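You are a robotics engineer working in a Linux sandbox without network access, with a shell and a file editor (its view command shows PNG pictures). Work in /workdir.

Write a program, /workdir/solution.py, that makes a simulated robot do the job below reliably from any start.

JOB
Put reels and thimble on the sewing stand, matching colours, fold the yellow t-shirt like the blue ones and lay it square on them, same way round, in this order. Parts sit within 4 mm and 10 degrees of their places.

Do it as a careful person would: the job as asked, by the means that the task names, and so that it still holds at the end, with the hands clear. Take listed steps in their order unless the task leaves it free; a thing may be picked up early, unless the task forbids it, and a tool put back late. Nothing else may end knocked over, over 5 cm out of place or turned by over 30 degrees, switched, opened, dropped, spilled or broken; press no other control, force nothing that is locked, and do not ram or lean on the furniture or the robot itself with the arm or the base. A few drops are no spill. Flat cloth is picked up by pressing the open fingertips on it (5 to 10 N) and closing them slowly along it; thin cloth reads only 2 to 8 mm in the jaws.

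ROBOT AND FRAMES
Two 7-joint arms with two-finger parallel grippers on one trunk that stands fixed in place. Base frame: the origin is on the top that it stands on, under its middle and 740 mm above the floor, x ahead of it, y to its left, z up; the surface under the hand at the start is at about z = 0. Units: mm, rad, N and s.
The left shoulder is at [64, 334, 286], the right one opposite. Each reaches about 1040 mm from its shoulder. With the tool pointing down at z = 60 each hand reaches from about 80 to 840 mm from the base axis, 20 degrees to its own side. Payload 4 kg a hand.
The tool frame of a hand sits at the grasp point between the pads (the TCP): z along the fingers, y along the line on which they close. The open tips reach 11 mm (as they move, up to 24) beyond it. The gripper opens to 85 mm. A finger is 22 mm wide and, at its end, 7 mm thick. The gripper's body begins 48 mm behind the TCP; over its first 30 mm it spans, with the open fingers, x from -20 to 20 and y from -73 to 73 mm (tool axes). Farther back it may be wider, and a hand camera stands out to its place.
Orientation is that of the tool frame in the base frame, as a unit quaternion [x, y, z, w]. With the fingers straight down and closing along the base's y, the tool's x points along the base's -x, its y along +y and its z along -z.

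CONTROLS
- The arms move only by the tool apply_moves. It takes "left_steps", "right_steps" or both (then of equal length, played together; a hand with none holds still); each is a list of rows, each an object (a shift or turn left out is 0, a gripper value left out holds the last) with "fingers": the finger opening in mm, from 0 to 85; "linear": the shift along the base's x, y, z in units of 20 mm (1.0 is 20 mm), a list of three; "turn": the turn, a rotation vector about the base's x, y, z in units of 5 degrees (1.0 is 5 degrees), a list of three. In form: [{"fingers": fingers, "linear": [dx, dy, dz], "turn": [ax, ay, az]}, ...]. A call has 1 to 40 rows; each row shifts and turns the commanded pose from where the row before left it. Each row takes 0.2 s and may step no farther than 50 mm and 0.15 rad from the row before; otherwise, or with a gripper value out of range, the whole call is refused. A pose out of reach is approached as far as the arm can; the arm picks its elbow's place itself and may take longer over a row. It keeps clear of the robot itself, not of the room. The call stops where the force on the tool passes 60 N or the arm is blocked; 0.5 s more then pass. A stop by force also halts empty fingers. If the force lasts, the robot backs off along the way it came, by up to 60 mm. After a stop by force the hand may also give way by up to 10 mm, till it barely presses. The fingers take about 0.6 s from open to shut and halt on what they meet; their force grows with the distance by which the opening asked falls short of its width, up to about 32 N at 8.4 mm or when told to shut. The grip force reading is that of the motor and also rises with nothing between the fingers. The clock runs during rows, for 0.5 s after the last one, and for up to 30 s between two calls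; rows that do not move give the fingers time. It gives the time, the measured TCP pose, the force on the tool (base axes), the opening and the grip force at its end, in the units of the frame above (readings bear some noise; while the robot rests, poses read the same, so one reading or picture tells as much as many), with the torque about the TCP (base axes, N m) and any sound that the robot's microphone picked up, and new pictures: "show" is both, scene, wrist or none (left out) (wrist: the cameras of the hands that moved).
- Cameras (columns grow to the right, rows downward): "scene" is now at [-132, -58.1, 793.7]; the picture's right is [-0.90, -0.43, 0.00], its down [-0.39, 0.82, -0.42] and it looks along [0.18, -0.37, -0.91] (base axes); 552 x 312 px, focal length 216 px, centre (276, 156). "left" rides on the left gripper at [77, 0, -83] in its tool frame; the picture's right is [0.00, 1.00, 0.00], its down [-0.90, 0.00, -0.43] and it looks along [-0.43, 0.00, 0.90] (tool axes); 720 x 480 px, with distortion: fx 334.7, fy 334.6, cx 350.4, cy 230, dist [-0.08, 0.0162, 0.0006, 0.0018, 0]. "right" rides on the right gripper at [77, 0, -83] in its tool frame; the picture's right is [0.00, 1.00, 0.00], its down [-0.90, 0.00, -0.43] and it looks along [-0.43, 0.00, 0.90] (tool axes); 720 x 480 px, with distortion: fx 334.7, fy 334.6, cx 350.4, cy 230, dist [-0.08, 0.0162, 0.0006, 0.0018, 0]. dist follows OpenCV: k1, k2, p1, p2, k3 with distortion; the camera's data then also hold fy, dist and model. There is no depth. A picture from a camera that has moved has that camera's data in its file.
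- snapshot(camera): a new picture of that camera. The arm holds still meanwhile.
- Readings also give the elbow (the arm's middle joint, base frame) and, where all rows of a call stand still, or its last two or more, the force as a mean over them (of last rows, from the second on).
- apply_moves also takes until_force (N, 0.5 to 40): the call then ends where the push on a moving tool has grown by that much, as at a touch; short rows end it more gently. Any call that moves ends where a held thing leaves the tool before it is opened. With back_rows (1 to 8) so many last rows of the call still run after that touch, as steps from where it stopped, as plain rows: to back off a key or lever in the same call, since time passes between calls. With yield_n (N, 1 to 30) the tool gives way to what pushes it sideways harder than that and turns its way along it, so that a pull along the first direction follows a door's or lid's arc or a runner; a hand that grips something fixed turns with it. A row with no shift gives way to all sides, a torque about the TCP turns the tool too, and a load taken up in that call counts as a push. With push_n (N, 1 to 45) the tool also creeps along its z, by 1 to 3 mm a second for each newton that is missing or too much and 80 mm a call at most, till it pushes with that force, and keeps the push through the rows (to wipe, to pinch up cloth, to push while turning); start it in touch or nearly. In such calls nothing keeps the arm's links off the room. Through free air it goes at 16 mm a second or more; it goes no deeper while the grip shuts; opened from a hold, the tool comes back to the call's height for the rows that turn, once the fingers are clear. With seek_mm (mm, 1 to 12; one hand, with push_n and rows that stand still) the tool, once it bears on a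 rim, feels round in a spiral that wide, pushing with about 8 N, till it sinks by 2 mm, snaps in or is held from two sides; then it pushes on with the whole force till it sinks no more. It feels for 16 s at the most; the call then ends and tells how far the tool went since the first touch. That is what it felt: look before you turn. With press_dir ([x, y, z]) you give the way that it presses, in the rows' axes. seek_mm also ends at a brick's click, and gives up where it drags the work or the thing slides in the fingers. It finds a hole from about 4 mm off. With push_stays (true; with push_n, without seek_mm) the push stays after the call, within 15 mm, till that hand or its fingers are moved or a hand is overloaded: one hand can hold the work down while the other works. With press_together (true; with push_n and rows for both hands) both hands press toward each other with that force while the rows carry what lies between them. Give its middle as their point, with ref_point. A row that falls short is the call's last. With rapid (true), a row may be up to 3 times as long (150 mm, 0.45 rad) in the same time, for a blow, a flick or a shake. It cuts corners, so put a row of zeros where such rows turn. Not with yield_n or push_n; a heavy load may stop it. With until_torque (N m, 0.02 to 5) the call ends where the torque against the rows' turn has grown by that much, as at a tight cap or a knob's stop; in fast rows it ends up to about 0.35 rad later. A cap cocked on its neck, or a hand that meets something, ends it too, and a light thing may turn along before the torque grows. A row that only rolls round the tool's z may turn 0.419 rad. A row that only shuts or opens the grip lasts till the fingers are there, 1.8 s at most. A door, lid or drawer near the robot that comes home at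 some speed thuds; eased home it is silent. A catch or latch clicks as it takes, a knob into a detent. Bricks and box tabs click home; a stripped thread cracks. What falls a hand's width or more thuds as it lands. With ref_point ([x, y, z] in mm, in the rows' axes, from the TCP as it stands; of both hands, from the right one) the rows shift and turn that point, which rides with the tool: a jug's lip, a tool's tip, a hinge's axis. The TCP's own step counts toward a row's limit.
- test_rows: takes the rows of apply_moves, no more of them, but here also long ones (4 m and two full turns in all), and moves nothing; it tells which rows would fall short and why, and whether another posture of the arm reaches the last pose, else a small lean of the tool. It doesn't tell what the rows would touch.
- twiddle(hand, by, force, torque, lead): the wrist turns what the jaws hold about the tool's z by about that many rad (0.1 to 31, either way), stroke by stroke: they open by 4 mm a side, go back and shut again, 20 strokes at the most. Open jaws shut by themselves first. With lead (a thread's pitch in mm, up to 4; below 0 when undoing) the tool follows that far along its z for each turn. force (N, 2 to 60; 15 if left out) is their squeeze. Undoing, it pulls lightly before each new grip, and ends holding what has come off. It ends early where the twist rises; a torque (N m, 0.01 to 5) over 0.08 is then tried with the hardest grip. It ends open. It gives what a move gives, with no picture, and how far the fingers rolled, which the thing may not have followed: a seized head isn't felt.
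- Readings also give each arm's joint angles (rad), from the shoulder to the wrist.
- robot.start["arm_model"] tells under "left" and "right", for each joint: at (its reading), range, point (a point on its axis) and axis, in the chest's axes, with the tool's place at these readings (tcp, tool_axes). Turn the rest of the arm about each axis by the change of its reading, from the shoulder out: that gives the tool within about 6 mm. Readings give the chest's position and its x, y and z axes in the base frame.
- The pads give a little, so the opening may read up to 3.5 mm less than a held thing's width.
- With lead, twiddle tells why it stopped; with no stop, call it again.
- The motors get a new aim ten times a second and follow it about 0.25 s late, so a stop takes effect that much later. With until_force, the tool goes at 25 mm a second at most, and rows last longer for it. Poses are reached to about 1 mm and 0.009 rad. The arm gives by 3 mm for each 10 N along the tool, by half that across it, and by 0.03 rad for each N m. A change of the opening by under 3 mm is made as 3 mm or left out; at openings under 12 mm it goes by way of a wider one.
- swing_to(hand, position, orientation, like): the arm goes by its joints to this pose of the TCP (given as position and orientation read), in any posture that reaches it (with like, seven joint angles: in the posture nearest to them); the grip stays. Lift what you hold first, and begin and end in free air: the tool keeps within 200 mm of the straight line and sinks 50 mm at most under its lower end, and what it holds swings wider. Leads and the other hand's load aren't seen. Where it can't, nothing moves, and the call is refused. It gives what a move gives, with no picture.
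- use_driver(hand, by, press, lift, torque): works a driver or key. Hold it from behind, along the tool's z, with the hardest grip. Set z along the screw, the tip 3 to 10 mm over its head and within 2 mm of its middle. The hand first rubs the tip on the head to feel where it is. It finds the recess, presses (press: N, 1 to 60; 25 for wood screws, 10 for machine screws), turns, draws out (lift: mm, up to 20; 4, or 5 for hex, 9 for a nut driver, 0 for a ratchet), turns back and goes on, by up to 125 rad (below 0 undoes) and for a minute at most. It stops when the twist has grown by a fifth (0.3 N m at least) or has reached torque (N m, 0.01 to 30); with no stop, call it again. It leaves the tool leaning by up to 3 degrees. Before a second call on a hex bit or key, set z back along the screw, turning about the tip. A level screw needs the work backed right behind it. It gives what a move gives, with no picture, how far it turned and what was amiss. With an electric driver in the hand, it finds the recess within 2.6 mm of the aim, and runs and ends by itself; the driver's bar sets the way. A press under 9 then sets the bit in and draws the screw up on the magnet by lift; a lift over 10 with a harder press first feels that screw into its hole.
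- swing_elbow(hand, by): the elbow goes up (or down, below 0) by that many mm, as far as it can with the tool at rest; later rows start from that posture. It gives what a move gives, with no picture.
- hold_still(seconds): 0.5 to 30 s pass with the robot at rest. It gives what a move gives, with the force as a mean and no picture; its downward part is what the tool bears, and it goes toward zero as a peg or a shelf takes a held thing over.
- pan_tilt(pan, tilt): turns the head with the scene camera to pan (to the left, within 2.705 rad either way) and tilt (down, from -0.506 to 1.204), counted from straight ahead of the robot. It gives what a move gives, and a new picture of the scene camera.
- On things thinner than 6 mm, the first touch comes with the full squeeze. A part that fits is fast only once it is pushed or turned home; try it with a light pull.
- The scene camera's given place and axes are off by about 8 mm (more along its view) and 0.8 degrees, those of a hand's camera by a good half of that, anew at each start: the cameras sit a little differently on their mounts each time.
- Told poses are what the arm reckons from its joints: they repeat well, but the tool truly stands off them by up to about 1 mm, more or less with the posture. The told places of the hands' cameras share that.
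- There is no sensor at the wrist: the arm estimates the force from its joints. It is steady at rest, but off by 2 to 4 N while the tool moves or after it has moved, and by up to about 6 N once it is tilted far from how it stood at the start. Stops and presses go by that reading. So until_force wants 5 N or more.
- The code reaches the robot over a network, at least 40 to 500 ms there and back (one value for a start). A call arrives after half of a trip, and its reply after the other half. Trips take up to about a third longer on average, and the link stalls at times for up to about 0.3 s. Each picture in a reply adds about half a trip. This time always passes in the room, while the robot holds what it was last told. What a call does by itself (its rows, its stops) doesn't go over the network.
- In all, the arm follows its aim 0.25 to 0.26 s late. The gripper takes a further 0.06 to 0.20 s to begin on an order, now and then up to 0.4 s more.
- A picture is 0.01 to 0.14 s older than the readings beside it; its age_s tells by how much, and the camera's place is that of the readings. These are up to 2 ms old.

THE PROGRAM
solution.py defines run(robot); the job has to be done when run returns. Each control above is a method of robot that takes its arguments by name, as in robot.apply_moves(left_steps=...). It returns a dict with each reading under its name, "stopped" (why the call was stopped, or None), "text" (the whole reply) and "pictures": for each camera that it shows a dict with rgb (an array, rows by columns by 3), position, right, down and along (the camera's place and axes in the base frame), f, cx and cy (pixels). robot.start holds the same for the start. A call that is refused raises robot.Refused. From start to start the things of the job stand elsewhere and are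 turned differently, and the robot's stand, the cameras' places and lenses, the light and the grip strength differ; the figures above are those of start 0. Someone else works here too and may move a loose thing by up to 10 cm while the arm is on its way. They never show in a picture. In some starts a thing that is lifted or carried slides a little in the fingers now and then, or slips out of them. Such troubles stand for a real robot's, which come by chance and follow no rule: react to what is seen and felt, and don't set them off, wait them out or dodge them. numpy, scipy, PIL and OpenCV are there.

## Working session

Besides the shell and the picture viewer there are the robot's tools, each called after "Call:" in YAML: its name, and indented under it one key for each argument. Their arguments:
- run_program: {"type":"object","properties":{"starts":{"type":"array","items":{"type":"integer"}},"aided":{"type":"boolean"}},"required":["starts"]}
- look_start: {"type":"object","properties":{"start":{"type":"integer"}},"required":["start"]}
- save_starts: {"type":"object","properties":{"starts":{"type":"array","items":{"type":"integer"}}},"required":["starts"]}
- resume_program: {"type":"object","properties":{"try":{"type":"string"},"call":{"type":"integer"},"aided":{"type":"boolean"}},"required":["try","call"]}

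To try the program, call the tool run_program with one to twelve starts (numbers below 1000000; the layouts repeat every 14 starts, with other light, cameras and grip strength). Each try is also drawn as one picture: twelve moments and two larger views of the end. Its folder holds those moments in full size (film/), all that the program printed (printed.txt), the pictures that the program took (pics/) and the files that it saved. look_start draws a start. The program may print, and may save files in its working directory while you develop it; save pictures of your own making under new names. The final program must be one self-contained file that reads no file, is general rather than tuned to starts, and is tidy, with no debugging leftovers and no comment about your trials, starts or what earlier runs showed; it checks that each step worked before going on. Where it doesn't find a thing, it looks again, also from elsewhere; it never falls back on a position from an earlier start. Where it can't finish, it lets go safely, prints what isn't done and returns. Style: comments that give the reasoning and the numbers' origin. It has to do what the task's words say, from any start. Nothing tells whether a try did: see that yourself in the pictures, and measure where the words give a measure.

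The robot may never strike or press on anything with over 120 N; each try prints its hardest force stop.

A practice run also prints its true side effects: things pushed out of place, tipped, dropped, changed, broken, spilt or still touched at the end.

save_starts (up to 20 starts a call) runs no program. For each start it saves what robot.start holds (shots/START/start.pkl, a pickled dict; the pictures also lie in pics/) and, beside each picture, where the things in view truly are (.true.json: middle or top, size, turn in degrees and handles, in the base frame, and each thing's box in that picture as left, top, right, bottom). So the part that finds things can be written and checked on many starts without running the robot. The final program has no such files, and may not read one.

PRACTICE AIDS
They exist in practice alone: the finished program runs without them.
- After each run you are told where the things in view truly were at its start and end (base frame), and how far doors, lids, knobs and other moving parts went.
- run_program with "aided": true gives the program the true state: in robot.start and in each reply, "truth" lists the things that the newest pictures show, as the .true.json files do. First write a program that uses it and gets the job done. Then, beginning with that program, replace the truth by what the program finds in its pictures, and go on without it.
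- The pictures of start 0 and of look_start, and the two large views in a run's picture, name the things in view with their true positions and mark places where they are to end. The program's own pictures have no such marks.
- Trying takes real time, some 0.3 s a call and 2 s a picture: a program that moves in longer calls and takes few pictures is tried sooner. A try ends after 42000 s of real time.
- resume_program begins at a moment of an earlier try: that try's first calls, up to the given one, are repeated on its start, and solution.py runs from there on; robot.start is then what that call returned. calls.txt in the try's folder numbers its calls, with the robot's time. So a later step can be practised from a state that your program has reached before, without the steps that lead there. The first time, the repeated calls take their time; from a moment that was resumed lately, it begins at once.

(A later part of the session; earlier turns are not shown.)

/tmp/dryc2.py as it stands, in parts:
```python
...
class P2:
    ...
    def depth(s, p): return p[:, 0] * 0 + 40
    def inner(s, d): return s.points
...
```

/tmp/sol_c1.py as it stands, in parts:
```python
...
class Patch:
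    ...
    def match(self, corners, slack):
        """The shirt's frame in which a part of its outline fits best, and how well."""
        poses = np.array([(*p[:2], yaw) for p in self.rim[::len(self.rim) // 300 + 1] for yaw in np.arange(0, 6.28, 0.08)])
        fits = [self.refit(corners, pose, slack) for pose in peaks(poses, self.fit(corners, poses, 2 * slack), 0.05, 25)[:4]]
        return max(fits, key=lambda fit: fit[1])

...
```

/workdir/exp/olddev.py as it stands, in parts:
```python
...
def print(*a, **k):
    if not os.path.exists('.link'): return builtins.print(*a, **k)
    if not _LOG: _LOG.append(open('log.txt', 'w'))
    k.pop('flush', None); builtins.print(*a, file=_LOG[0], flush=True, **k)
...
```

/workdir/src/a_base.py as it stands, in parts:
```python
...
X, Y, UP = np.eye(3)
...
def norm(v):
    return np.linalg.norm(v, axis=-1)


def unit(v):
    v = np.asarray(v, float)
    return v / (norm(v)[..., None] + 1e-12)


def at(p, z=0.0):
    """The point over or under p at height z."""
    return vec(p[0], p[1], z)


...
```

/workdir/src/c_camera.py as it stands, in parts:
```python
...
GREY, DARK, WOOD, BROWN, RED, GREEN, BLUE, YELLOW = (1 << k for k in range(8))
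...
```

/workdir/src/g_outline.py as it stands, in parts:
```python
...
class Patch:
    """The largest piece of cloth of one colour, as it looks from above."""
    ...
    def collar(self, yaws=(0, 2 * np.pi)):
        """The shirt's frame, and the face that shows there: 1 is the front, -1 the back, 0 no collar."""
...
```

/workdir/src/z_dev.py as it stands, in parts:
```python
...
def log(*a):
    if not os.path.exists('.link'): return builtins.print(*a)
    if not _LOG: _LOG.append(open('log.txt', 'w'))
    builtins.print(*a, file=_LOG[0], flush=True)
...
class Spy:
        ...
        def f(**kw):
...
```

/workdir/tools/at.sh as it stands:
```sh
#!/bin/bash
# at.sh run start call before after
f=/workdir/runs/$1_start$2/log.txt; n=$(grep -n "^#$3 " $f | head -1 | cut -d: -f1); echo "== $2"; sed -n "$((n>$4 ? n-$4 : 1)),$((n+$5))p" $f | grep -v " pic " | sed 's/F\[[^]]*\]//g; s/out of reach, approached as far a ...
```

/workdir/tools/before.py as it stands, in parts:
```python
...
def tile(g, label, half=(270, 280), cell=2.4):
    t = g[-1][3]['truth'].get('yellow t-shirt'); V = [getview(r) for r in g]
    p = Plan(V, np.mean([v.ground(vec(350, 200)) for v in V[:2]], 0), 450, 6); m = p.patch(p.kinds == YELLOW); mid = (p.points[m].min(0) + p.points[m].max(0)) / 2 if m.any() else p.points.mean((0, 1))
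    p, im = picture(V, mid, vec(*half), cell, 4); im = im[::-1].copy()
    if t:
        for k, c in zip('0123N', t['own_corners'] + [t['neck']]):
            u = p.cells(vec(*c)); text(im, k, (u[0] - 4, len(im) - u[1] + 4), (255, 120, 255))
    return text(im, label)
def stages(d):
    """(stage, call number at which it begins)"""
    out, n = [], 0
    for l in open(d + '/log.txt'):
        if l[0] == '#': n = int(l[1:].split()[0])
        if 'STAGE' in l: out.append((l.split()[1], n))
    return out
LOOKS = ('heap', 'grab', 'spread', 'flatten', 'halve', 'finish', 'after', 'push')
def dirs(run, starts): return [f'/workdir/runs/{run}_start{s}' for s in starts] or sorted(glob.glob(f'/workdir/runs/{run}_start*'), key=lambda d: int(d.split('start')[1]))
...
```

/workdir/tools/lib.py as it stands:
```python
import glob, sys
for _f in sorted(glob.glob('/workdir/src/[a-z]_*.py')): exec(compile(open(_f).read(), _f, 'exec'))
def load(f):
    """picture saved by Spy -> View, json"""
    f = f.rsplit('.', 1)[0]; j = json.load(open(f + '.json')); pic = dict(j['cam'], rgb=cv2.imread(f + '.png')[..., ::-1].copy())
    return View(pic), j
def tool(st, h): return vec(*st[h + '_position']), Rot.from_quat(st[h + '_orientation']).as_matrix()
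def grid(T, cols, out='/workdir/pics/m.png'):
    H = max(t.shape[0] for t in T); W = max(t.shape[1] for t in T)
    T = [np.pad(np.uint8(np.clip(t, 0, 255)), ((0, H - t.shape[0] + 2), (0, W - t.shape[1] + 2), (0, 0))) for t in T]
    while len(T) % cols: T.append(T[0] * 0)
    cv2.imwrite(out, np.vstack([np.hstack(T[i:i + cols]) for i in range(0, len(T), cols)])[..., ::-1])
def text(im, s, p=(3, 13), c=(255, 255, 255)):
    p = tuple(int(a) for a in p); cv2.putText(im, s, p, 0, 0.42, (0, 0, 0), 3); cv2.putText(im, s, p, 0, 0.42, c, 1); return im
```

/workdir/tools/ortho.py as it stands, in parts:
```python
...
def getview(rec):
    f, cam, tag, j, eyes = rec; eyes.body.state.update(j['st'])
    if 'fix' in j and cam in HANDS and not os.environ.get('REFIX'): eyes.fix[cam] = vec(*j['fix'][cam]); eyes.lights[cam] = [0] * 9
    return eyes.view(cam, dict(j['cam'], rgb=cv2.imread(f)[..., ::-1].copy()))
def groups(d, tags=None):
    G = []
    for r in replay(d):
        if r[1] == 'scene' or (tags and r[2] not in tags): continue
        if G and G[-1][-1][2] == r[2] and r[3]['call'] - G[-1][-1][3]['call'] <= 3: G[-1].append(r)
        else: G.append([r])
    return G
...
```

View /workdir/pics/m.png

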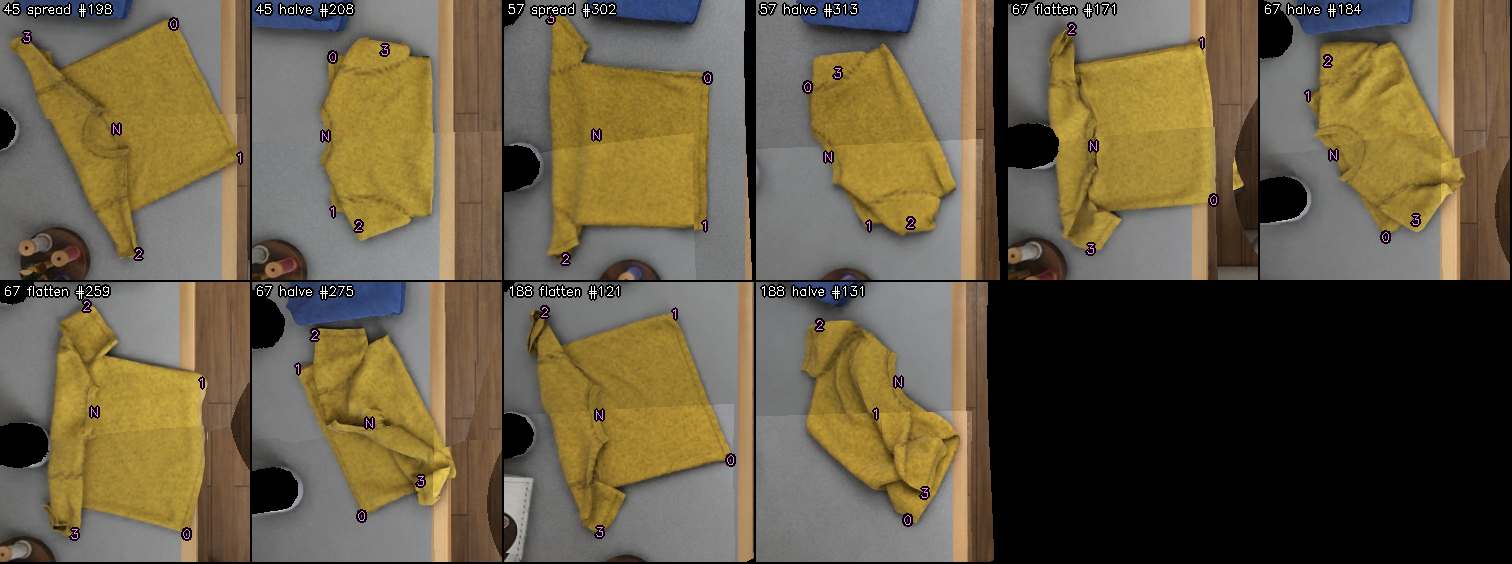

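```bash
cd /workdir && tools/at.sh 026 67 184 14 8; for r in 025 026; do for d in runs/${r}_start*; do awk -v d=$d '/STAGE/{s=$2} /HALVED/ && s=="halve" {print d, $0; s=""}' $d/log.txt; done; done | cut -c6-100
```

```text
== 67
   OPTION [ 342.5 -520.5   63.3] [29.   1.1  0.5]
   CHOSEN 30.6 [-1.6 -1.6] [ 342.5 -160.5    0.5]
#174 raise_elbow:swing_elbow 0 t465 +12.0 r133 r:[548,-324,131] w85.2  q[-0.1,0.9,-0.3,1.1,0.2,1.5,-0.1]  ['right hand : row 1']
#175 take 18 t470 +5.2 r49 l:[176,-166,217] w30.4  q[1.4,0.5,0.1,1.4,-0.0,1.2,0.0] r:[247,-463,217] w29.9  q[-0.5,0.2,0.2,2.0,-0.0,1.3,-0.7]  
#176 pinch 5 t473 +2.5 r26 l:[178,-183,57] w30.4  q[1.4,0.8,0.1,1.5,-0.1,0.8,0.1] r:[238,-447,56] w29.9  q[-0.7,0.5,0.1,2.4,-0.3,0.5,-0.3]  
#177 pinch 12 t481 +8.1 r118 l:[178,-182,34] w3.2  q[1.4,0.8,0.1,1.6,-0.1,0.8,0.1] r:[238,-447,36] w3.6  q[-0.7,0.5,0.0,2.4,-0.4,0.4,-0.2]  
#178 lay 9 t485 +3.6 r43 l:[50,-161,249] w3.2  q[1.6,0.4,0.1,1.5,-0.1,1.2,-0.4] r:[177,-403,245] w3.2  q[-0.4,0.2,0.3,2.1,-0.0,1.5,-0.4]  
   SHIRT [[208, -419, 27], [68, -149, 15], [55, -111, 92], [182, -435, 105]] [105, -268, 17] 0.15 239.0
#180 lay 13 t489 +4.6 r55 l:[284,-42,40] w3.2  q[1.1,0.7,0.1,1.9,-0.1,0.6,0.2] r:[402,-279,39] w3.2  q[0.2,0.6,0.1,2.2,-0.1,0.4,-1.1]  
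   SHIRT [[260, -406, 2], [105, -124, 6], [145, -55, 2], [321, -372, 1]] [156, -243, 6] 0.5 27.0
#182 let_go 1 t491 +1.8 r20 l:[283,-43,40] w30.4  q[1.1,0.7,0.1,1.9,-0.1,0.6,0.2] r:[402,-278,39] w30.4  q[0.2,0.6,0.1,2.2,-0.1,0.4,-1.1]  
#183 let_go 3 t492 +1.5 r7 l:[283,-42,120] w30.4  q[1.1,0.5,0.1,1.8,-0.1,0.8,0.2] r:[402,-279,119] w30.4  q[0.2,0.4,0.1,2.1,-0.1,0.7,-1.2]  
#184 overlook 10 t495 +2.9 r3 l:[347,-60,381] w85.2  q[1.2,0.4,0.4,1.1,-0.2,1.7,-0.8] r:[347,-339,381] w85.2  q[-0.1,0.2,-0.0,1.4,-0.0,1.9,0.0]  
#185 overlook 4 t497 +2.0 r2 l:[466,-89,381] w85.2  q[0.9,0.7,0.4,0.5,-0.3,1.9,-0.7] r:[466,-370,380] w85.2  q[-0.1,0.2,0.0,1.4,-0.0,1.6,0.1]  
#186 overlook 3 t499 +1.9 r3 l:[355,-69,380] w85.2  q[1.2,0.5,0.4,1.1,-0.2,1.7,-0.8] r:[355,-349,381] w85.2  q[-0.1,0.2,-0.0,1.4,-0.0,1.8,0.1]  
025_start28    HALVED 0.75 210.0 4.0 0.042 6.0
025_start28    HALVED 0.68 213.0 4.0 0.044 1.5
025_start28    HALVED 0.69 214.0 6.0 0.041 12.0
025_start31    HALVED 0.39 206.0 3.0 0.032 7.5
025_start31    HALVED 0.23 201.0 5.0 0.002 -24.0
025_start31    HALVED 0.74 210.0 4.0 0.042 7.5
025_start31    HALVED 0.71 211.0 5.0 -0.001 -24.0
025_start33    HALVED 0.67 203.0 6.0 0.007 -6.0
025_start33    HALVED 0.74 213.0 14.0
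025_start33    HALVED 0.25 239.0 17.0
025_start33    HALVED 0.37 262.0 9.0
025_start35    HALVED 0.73 204.0 3.0 0.003 -24.0
025_start43    HALVED 0.74 215.0 4.0 0.043 1.5
025_start43    HALVED 0.71 210.0 3.0 0.043 4.5
025_start43    HALVED 0.87 209.0 2.0 0.045 1.5
025_start43    HALVED 0.79 213.0 4.0 0.048 0.0
025_start46    HALVED 0.7 209.0 7.0 0.037 -1.5
025_start46    HALVED 0.44 239.0 14.0
025_start46    HALVED 0.34 184.0 20.0
025_start51    HALVED 0.47 212.0 11.0
025_start51    HALVED 0.37 234.0 4.0
025_start51    HALVED 0.86 203.0 3.0 0.04 3.0
025_start51    HALVED 0.85 207.0 4.0 0.039 -3.0
025_start52    HALVED 0.63 217.0 5.0 0.05 6.0
025_start52    HALVED 0.8 218.0 4.0 0.046 13.5
025_start52    HALVED 0.78 211.0 2.0 0.05 15.0
025_start53    HALVED 0.54 205.0 5.0 -0.003 -21.0
025_start53    HALVED 0.24 213.0 2.0 -0.001 -19.5
025_start53    HALVED 0.53 205.0 11.0
025_start53    HALVED 0.82 209.0 1.0 0.041 21.0
025_start64    HALVED 0.67 206.0 4.0 0.045 16.5
025_start64    HALVED 0.62 190.0 17.0
025_start64    HALVED 0.66 197.0 4.0 0.005 1.5
025_start68    HALVED 0.69 217.0 4.0 0.045 9.0
025_start68    HALVED 0.63 219.0 6.0
025_start68    HALVED 0.67 216.0 4.0 0.045 13.5
025_start69    HALVED 0.77 216.0 6.0 0.039 -1.5
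025_start69    HALVED 0.86 209.0 3.0 0.002 3.0
025_start69    HALVED 0.82 209.0 2.0 0.048 6.0
026_start188    HALVED 0.33 203.0 19.0
026_start42    HALVED 0.72 209.0 2.0 0.039 3.0
026_start45    HALVED 0.8 211.0 4.0 0.043 13.5
026_start45    HALVED 0.85 212.0 3.0 0.005 -16.5
026_start45    HALVED 0.82 210.0 3.0 0.04 19.5
026_start45    HALVED 0.81 208.0 2.0 0.045 10.5
026_start47    HALVED 0.9 211.0 3.0 0.045 7.5
026_start49    HALVED 0.7 221.0 6.0 0.034 12.0
026_start49    HALVED 0.81 207.0 5.0 0.044 4.5
026_start57    HALVED 0.61 216.0 6.0 0.045 12.0
026_start57    HALVED 0.69 209.0 2.0 0.005 -12.0
026_start58    HALVED 0.62 210.0 2.0 0.042 6.0
026_start58    HALVED 0.76 215.0 4.0 0.042 -1.5
026_start60    HALVED 0.83 213.0 3.0 0.039 16.5
026_start60    HALVED 0.83 216.0 2.0 0.038 15.0
026_start65    HALVED 0.83 209.0 2.0 0.041 -6.0
026_start65    HALVED 0.82 210.0 3.0 0.036 4.5
026_start65    HALVED 0.64 214.0 5.0 0.034 -13.5
026_start66    HALVED 0.74 216.0 3.0 0.038 6.0
026_start66    HALVED 0.82 220.0 3.0 0.048 -4.5
026_start67    HALVED 0.67 208.0 3.0 0.027 15.0
026_start67    HALVED 0.68 201.0 5.0 0.005 -22.5
026_start78    HALVED 0.74 214.0 4.0 0.047 7.5
```

```bash
cd /workdir && cat tools/before.py | tail -22; CELL=2.9 COLS=9 python3 tools/before.py 026 spread 2>&1 | tail -3
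```

```text
    p, im = picture(V, mid, vec(*half), cell, 4); im = im[::-1].copy()
    if t:
        for k, c in zip('0123N', t['own_corners'] + [t['neck']]):
            u = p.cells(vec(*c)); text(im, k, (u[0] - 4, len(im) - u[1] + 4), (255, 120, 255))
    return text(im, label)
def stages(d):
    """(stage, call number at which it begins)"""
    out, n = [], 0
    for l in open(d + '/log.txt'):
        if l[0] == '#': n = int(l[1:].split()[0])
        if 'STAGE' in l: out.append((l.split()[1], n))
    return out
LOOKS = ('heap', 'grab', 'spread', 'flatten', 'halve', 'finish', 'after', 'push')
def dirs(run, starts): return [f'/workdir/runs/{run}_start{s}' for s in starts] or sorted(glob.glob(f'/workdir/runs/{run}_start*'), key=lambda d: int(d.split('start')[1]))
if __name__ == '__main__':
    T = []
    for d in dirs(A[0], A[2:]):
        G = groups(d, LOOKS)
        for name, n in stages(d):
            if name == A[1]:
                g = [g for g in G if g[0][3]['call'] <= n][-1]; T.append(tile(g, f"{d.split('start')[1]} {g[0][2]} #{g[0][3]['call']}"))
    grid(T, int(os.environ.get('COLS', 7)))
```

```bash
cd /workdir && cat > /tmp/ss.py <<'E'
import sys; B = sys.argv[1:]
exec(open('/workdir/tools/before.py').read().split("if __name__ ==")[0])
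T = []
for d in dirs(B[0], B[1:]):
    G = groups(d, LOOKS); S = stages(d)
    for (name, n), (nxt, m) in zip(S, S[1:]):
        if name == 'spread' and nxt == 'spread':
            g = [g for g in G if g[0][3]['call'] <= m][-1]; T.append(tile(g, f"{d.split('start')[1]} {g[0][2][:2]} #{g[0][3]['call']}", (230, 290), 2.6))
grid(T, 9); print(len(T))
E
python3 /tmp/ss.py 026
```

```text
30
```

View /workdir/pics/m.png

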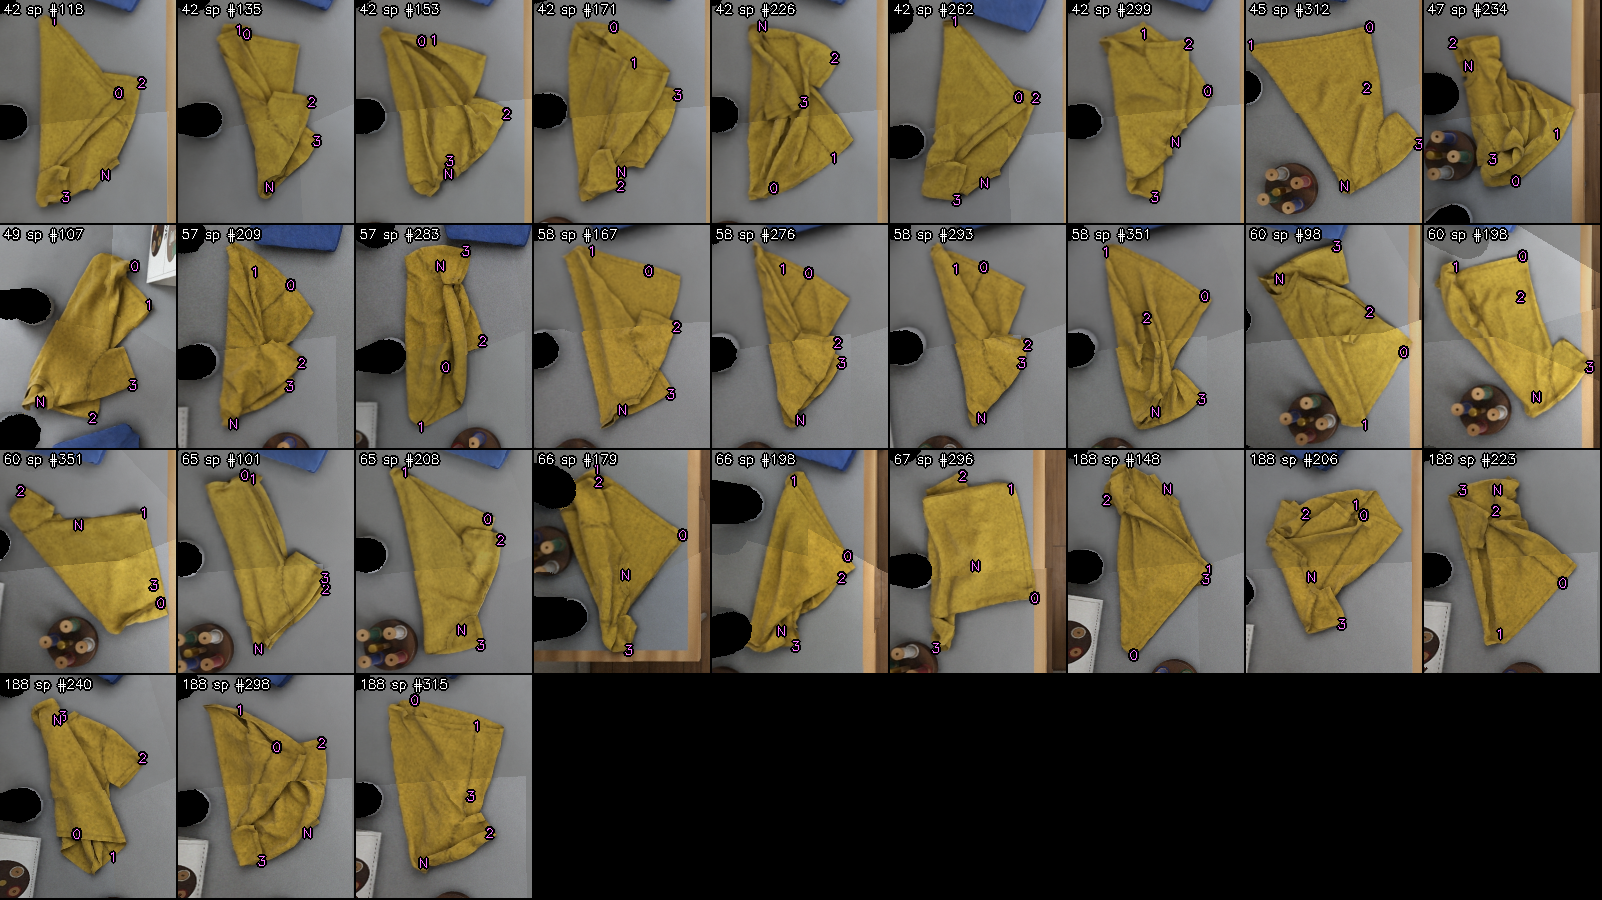

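```bash
cd /workdir && cat > tools/spreads.py <<'E'
import sys,glob,re,numpy as np,ast,collections
R=collections.defaultdict(list)
for run in sys.argv[1:]:
    for d in sorted(glob.glob(f'runs/{run}_start*')):
        L=open(d+'/log.txt').read().split('\n'); ev=[]; sh=None; pin=None; via=''
        for l in L:
            if l.startswith('   SHIRT'):
                m=re.match(r'   SHIRT (\[\[.*\]\]) (\[[^\]]*\])',l); sh=np.array(ast.literal_eval(m[1])+[ast.literal_eval(m[2])])
            m=re.match(r'#(\d+) pinch 12 .*? ([lr]):(\[[^\]]*\]) w([\d.]+)',l)
            if m: pin=(int(m[1]),m[2],np.array(ast.literal_eval(m[3])),float(m[4]))
            if ' overlook ' in l: via=''
            if 'STAGE' in l:
                st=l.split()[1]
                if st=='spread':
                    ds=np.linalg.norm(sh[:,:2]-pin[2][:2],axis=1)
                    cat='grab' if via=='grab' else 'both' if max(ds[2:4])<85 else 'sleeve' if min(ds[2:4])<min(95,ds[4],*ds[:2]) else 'neck' if ds[4]<min(85,*ds[:2]) else 'hem' if min(ds[:2])<80 else 'other'
                    if cat=='sleeve': cat+='-tip' if min(ds[2:4])<40 else '-mid'
                    ev.append(['s',cat+('/F' if via=='flatten' else ''),d[-6:],pin[0],pin[1],0])
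                elif st=='flatten': ev.append(['f'])
                else: ev.append([st[0].upper()])
                via=st
            if 'LENGTH' in l and ev[-1][0]=='s': ev[-1][-1]=int(l.split()[1])
            if 'CUFFS' in l: ev[-1]=['f'+l.split()[1][0]+str(l.count(':'))]
            if ' take ' in l and ev and ev[-1][0][0]=='f': ev[-1]=['T']
        for a,b in zip(ev,ev[1:]):
            if a[0]=='s': R[a[1]].append((b[0],a[4],a[5]))
for k,v in sorted(R.items()): print(k,len(v),round(np.mean([x[0] in 'TH' for x in v]),2),dict(collections.Counter(x[0] for x in v)),'len',np.int_(np.percentile([x[2] for x in v],[25,50,75])))
E
python3 tools/spreads.py 022 023 024 025 026; python3 tools/spreads.py 026
```

```text
both/F 1 0.0 {'s': 1} len [438 438 438]
grab 78 0.38 {'f12': 13, 'T': 23, 's': 27, 'f-2': 2, 'G': 5, 'H': 7, 'P': 1} len [476 506 540]
hem 25 0.44 {'s': 7, 'T': 11, 'f-1': 1, 'f12': 2, 'G': 2, 'P': 1, 'f11': 1} len [488 525 541]
hem/F 6 0.67 {'T': 3, 'H': 1, 's': 1, 'f12': 1} len [470 504 522]
neck 8 0.0 {'s': 5, 'G': 1, 'f-1': 2} len [450 478 489]
other 15 0.2 {'T': 3, 's': 10, 'G': 1, 'f-1': 1} len [415 435 471]
other/F 2 0.0 {'s': 2} len [337 403 468]
sleeve-mid 6 0.33 {'H': 1, 'G': 2, 's': 2, 'T': 1} len [450 471 489]
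sleeve-mid/F 12 0.33 {'T': 3, 'H': 1, 'f-1': 3, 's': 4, 'G': 1} len [477 494 513]
sleeve-tip 26 0.46 {'T': 7, 's': 2, 'f11': 1, 'G': 2, 'f12': 6, 'f-1': 3, 'H': 5} len [497 523 537]
sleeve-tip/F 21 0.9 {'H': 10, 'T': 9, 'f12': 1, 'G': 1} len [489 509 526]
both/F 1 0.0 {'s': 1} len [438 438 438]
grab 29 0.41 {'T': 10, 'f12': 4, 's': 11, 'H': 2, 'f-2': 1, 'P': 1} len [478 507 531]
hem 12 0.5 {'s': 1, 'G': 2, 'T': 6, 'P': 1, 'f12': 1, 'f11': 1} len [422 523 543]
hem/F 6 0.67 {'T': 3, 'H': 1, 's': 1, 'f12': 1} len [470 504 522]
neck 6 0.0 {'f-1': 2, 's': 4} len [446 461 482]
other 5 0.0 {'s': 4, 'f-1': 1} len [427 437 449]
other/F 2 0.0 {'s': 2} len [337 403 468]
sleeve-mid 2 0.5 {'s': 1, 'T': 1} len [501 510 519]
sleeve-mid/F 10 0.2 {'f-1': 3, 's': 4, 'T': 2, 'G': 1} len [487 500 527]
sleeve-tip 10 0.6 {'f12': 1, 'H': 2, 'T': 4, 'f-1': 1, 's': 1, 'G': 1} len [500 523 536]
```

```bash
cd /workdir && head -20 tools/before.py && cat > /tmp/sg.py <<'E'
import sys; B = sys.argv[1:]
exec(open('/workdir/tools/before.py').read().split("if __name__ ==")[0])
import pickle
D = []
for run in B:
  for d in dirs(run, []):
    G = groups(d, LOOKS); S = stages(d)
    for (name, n), (nxt, m) in zip(S, S[1:]):
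        if name != 'grab' and nxt == 'spread' and m > n + 8:
            g = [g for g in G if g[0][3]['call'] <= m][-1]; t = g[0][3]['truth']['yellow t-shirt']
            D.append((d, name, g, t))
pickle.dump(D, open('/tmp/sg.pkl', 'wb')); print(len(D))
E
python3 /tmp/sg.py 021 022 023 024 025 026
```

```text
"""before.py run stage [starts]: the look just before each such stage"""
import sys; A = sys.argv[1:]
exec(open('/workdir/tools/ortho.py').read().split("if __name__")[0]); import re
def tile(g, label, half=(270, 280), cell=2.4):
    t = g[-1][3]['truth'].get('yellow t-shirt'); V = [getview(r) for r in g]
    p = Plan(V, np.mean([v.ground(vec(350, 200)) for v in V[:2]], 0), 450, 6); m = p.patch(p.kinds == YELLOW); mid = (p.points[m].min(0) + p.points[m].max(0)) / 2 if m.any() else p.points.mean((0, 1))
    p, im = picture(V, mid, vec(*half), cell, 4); im = im[::-1].copy()
    if t:
        for k, c in zip('0123N', t['own_corners'] + [t['neck']]):
            u = p.cells(vec(*c)); text(im, k, (u[0] - 4, len(im) - u[1] + 4), (255, 120, 255))
    return text(im, label)
def stages(d):
    """(stage, call number at which it begins)"""
    out, n = [], 0
    for l in open(d + '/log.txt'):
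        if l[0] == '#': n = int(l[1:].split()[0])
        if 'STAGE' in l: out.append((l.split()[1], n))
    return out
LOOKS = ('heap', 'grab', 'spread', 'flatten', 'halve', 'finish', 'after', 'push')
def dirs(run, starts): return [f'/workdir/runs/{run}_start{s}' for s in starts] or sorted(glob.glob(f'/workdir/runs/{run}_start*'), key=lambda d: int(d.split('start')[1]))
138
```

```bash
cd /workdir && cat > /tmp/sg2.py <<'E'
import sys; B = sys.argv[1:]
exec(open('/workdir/tools/before.py').read().split("if __name__ ==")[0])
import pickle
log=lambda *a:None
O=[]
for d,name,g,t in pickle.load(open('/tmp/sg.pkl','rb')):
    V=[getview(r) for r in g]; K=np.array(t['own_corners']+[t['neck']],float)
    try: p=Patch(V,at(K.mean(0)),YELLOW,brink=g[0][3].get('brink',np.inf))
    except Trouble: continue
    if p.area<55000: continue
    pose,face=p.collar()
    O.append(dict(id=d[-12:]+'#'+str(g[0][3]['call']),name=name,rim=p.rim,inner=p.inner(8)[p.depth(p.inner(8))<12],K=K,face=face,g=g))
pickle.dump(O,open('/tmp/sg2.pkl','wb')); print(len(O),sum(o['face']==0 for o in O))
E
time python3 /tmp/sg2.py; cat > /tmp/sg3.py <<'E'
exec(open('/workdir/tools/lib.py').read()); import collections
O=[o for o in pickle.load(open('/tmp/sg2.pkl','rb')) if o['face']==0]
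def cat(o,p):
    ds=norm(o['K'][:,:2]-p[:2])
    c='both' if max(ds[2:4])<45 else 'sleeve' if min(ds[2:4])<min(95,ds[4],*ds[:2]) else 'neck' if ds[4]<min(85,*ds[:2]) else 'hem' if min(ds[:2])<50 else 'other'
    return c+('-tip' if min(ds[2:4])<40 else '-mid') if c=='sleeve' else c
def old(o):
    rim,points=o['rim'][::4],o['inner']
    first, last = rim[list(np.unravel_index(norm(rim[:, None] - rim).argmax(), (len(rim),) * 2))]
    u=unit(last-first); along=(points-(first+last)/2)@u
    # filled area at the ends
    a=(o['rim']-(first+last)/2)@u; b=(o['rim']-first)@np.cross(UP,u); w=np.abs(np.gradient(a))*0+np.gradient(a)*b
    L=norm(last-first)/2-110; s=np.sign(abs(w[a>L].sum())-abs(w[a<-L].sum()))
    return points,along*s,np.abs((points-first)@np.cross(UP,u))
for mode,w in [('x',.8),('x',1.3),('x',1.8),('o',1),('o',1.3),('o',1.6),('o',2),('o',3),('o',9)]:
    C=[]
    for o in O:
        P,al,out=old(o); C.append(cat(o,P[np.argmax(al+w*(P[:,0] if mode=='x' else out))]))
    print(mode,w,sorted(collections.Counter(C).items()))
E
python3 /tmp/sg3.py
```

```text
138 129
real	3m10.967s
user	3m11.777s
sys	0m1.032s
Traceback (most recent call last):
  File "/tmp/sg3.py", line 2, in <module>
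    O=[o for o in pickle.load(open('/tmp/sg2.pkl','rb')) if o['face']==0]
                  ~~~~~~~~~~~^^^^^^^^^^^^^^^^^^^^^^^^^^^
AttributeError: Can't get attribute 'Rb' on <module '__main__' from '/tmp/sg3.py'>
```

```bash
cd /workdir && sed -i "1s#.*#import sys; exec(open('/workdir/tools/before.py').read().split('if __name__ ==')[0]); import collections,pickle#" /tmp/sg3.py && python3 /tmp/sg3.py
```

```text
x 0.8 [('hem', 42), ('neck', 10), ('other', 20), ('sleeve-mid', 17), ('sleeve-tip', 40)]
x 1.3 [('both', 1), ('hem', 39), ('neck', 7), ('other', 25), ('sleeve-mid', 18), ('sleeve-tip', 39)]
x 1.8 [('both', 1), ('hem', 41), ('neck', 7), ('other', 28), ('sleeve-mid', 15), ('sleeve-tip', 37)]
o 1 [('both', 1), ('hem', 23), ('neck', 13), ('other', 29), ('sleeve-mid', 19), ('sleeve-tip', 44)]
o 1.3 [('both', 1), ('hem', 26), ('neck', 15), ('other', 30), ('sleeve-mid', 15), ('sleeve-tip', 42)]
o 1.6 [('both', 1), ('hem', 26), ('neck', 13), ('other', 37), ('sleeve-mid', 13), ('sleeve-tip', 39)]
o 2 [('both', 1), ('hem', 27), ('neck', 13), ('other', 34), ('sleeve-mid', 14), ('sleeve-tip', 40)]
o 3 [('both', 1), ('hem', 27), ('neck', 11), ('other', 36), ('sleeve-mid', 9), ('sleeve-tip', 45)]
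o 9 [('both', 2), ('hem', 39), ('neck', 7), ('other', 33), ('sleeve-mid', 5), ('sleeve-tip', 43)]
```

```bash
cd /workdir && cat >> /tmp/sg3.py <<'E'
print()
val={'sleeve-tip':.75,'hem':.5,'both':.2,'sleeve-mid':.33,'other':.18,'neck':0.05}
for o in O:
    P,al,out=old(o); rim=o['rim']; lo=rim.min(0)[:2]-150; m=np.zeros((400,400),np.float32); cv2.fillPoly(m,[np.int32((rim[:,:2]-lo)/3)],1)
    F={}
    for s in (10,20,40,70):
        b=cv2.GaussianBlur(m,(0,0),s/3); c=np.int32((P[:,:2]-lo)/3); F[s]=b[c[:,1],c[:,0]]
        if s==20: c=np.int32((rim[::3,:2]-lo)/3); cc=b[c[:,1],c[:,0]]; d=norm(P[:,None,:2]-rim[::3,:2]); F['cave']=np.where((d>70)&(d<140),cc,0).max(1)
    o['F']=F; o['P']=P; o['al']=al; o['out']=out; o['v']=np.array([val[cat(o,p)] for p in P])
def sc(f): return round(np.mean([o['v'][np.argmax(f(o))] for o in O]),3)
print('base',sc(lambda o:o['al']+.8*o['P'][:,0]))
R=[]
for a in (0,.3,.6,1):
  for w in (0,.5,1,1.5):
    for s in (20,40,70):
      for k in (0,500,1000,2000,4000):
        for c in (0,500,1500):
          R.append((sc(lambda o:a*o['al']+w*o['P'][:,0]-k*o['F'][s]+c*o['F']['cave']),a,w,s,k,c))
R.sort(reverse=True); print(*R[:8],sep='\n'); print([r for r in R if r[-1]==0][:5]); print([r for r in R if r[-1]==0 and r[1]==0][:5]);  print([r for r in R if r[1]==0][:5])
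E
python3 /tmp/sg3.py | tail -13 | sed 's/np.float64//g'
```

```text
base 0.471
((0.586), 0, 0.5, 70, 4000, 1500)
((0.581), 0, 0, 70, 2000, 1500)
((0.58), 0, 1, 40, 2000, 1500)
((0.579), 0, 1, 70, 4000, 1500)
((0.577), 0, 1, 40, 4000, 1500)
((0.576), 0, 0.5, 70, 2000, 500)
((0.575), 0, 0.5, 40, 2000, 1500)
((0.574), 0.3, 1.5, 40, 4000, 1500)
[((0.538), 0.3, 1, 20, 2000, 0), ((0.537), 0.6, 1.5, 40, 2000, 0), ((0.533), 0.6, 1, 40, 1000, 0), ((0.533), 0.3, 0.5, 40, 500, 0), ((0.533), 0, 1.5, 40, 4000, 0)]
[((0.533), 0, 1.5, 40, 4000, 0), ((0.531), 0, 1, 20, 2000, 0), ((0.531), 0, 0.5, 20, 1000, 0), ((0.528), 0, 1.5, 70, 4000, 0), ((0.528), 0, 1, 40, 2000, 0)]
[((0.586), 0, 0.5, 70, 4000, 1500), ((0.581), 0, 0, 70, 2000, 1500), ((0.58), 0, 1, 40, 2000, 1500), ((0.579), 0, 1, 70, 4000, 1500), ((0.577), 0, 1, 40, 4000, 1500)]
```

```bash
cd /workdir && grep -n -A8 "def cuff" old/src_024/g_outline.py; grep -n "hypot(side" runs/025_start33/solution.py runs/024_start4/solution.py runs/023_start1/solution.py; grep -n "aim" runs/025_start33/solution.py | tail -3
```

```text
96:    def cuff(self, pose, side, free):
97-        """The free point next to a sleeve's upper corner, or None if there is none beyond the shoulder."""
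98-        points = self.inner(8)
99-        points = points[(self.depth(points) < 11) & free(points)]
100-        x, y, _ = seen_from(points, pose).T
101-        ways = np.where((side * x > 135) & (y > -190), np.hypot(side * x - 290, y + 60), np.inf)
102-        return at(points[ways.argmin()]) if np.isfinite(ways).any() else None
103-
104-    def sleeve(self, free):
runs/025_start33/solution.py:1505:        ways = np.where((side * x > 135) & (y > -190), np.hypot(side * x - 290, y + 60), np.inf)
runs/024_start4/solution.py:1504:        ways = np.where((side * x > 135) & (y > -190), np.hypot(side * x - 290, y + 60), np.inf)
388:            short = [h for h in rows if norm(self.position(h) - aims[h]) > 25]
1113:    def look_at(self, spot, slant, distance, sides=YAWS, aims=(0.45, 0.15)):
1119:                    for R, angle in zip((leaning(yaw, aims[0] - slant), leaning(yaw + np.pi, aims[1] + slant)), aims):
```

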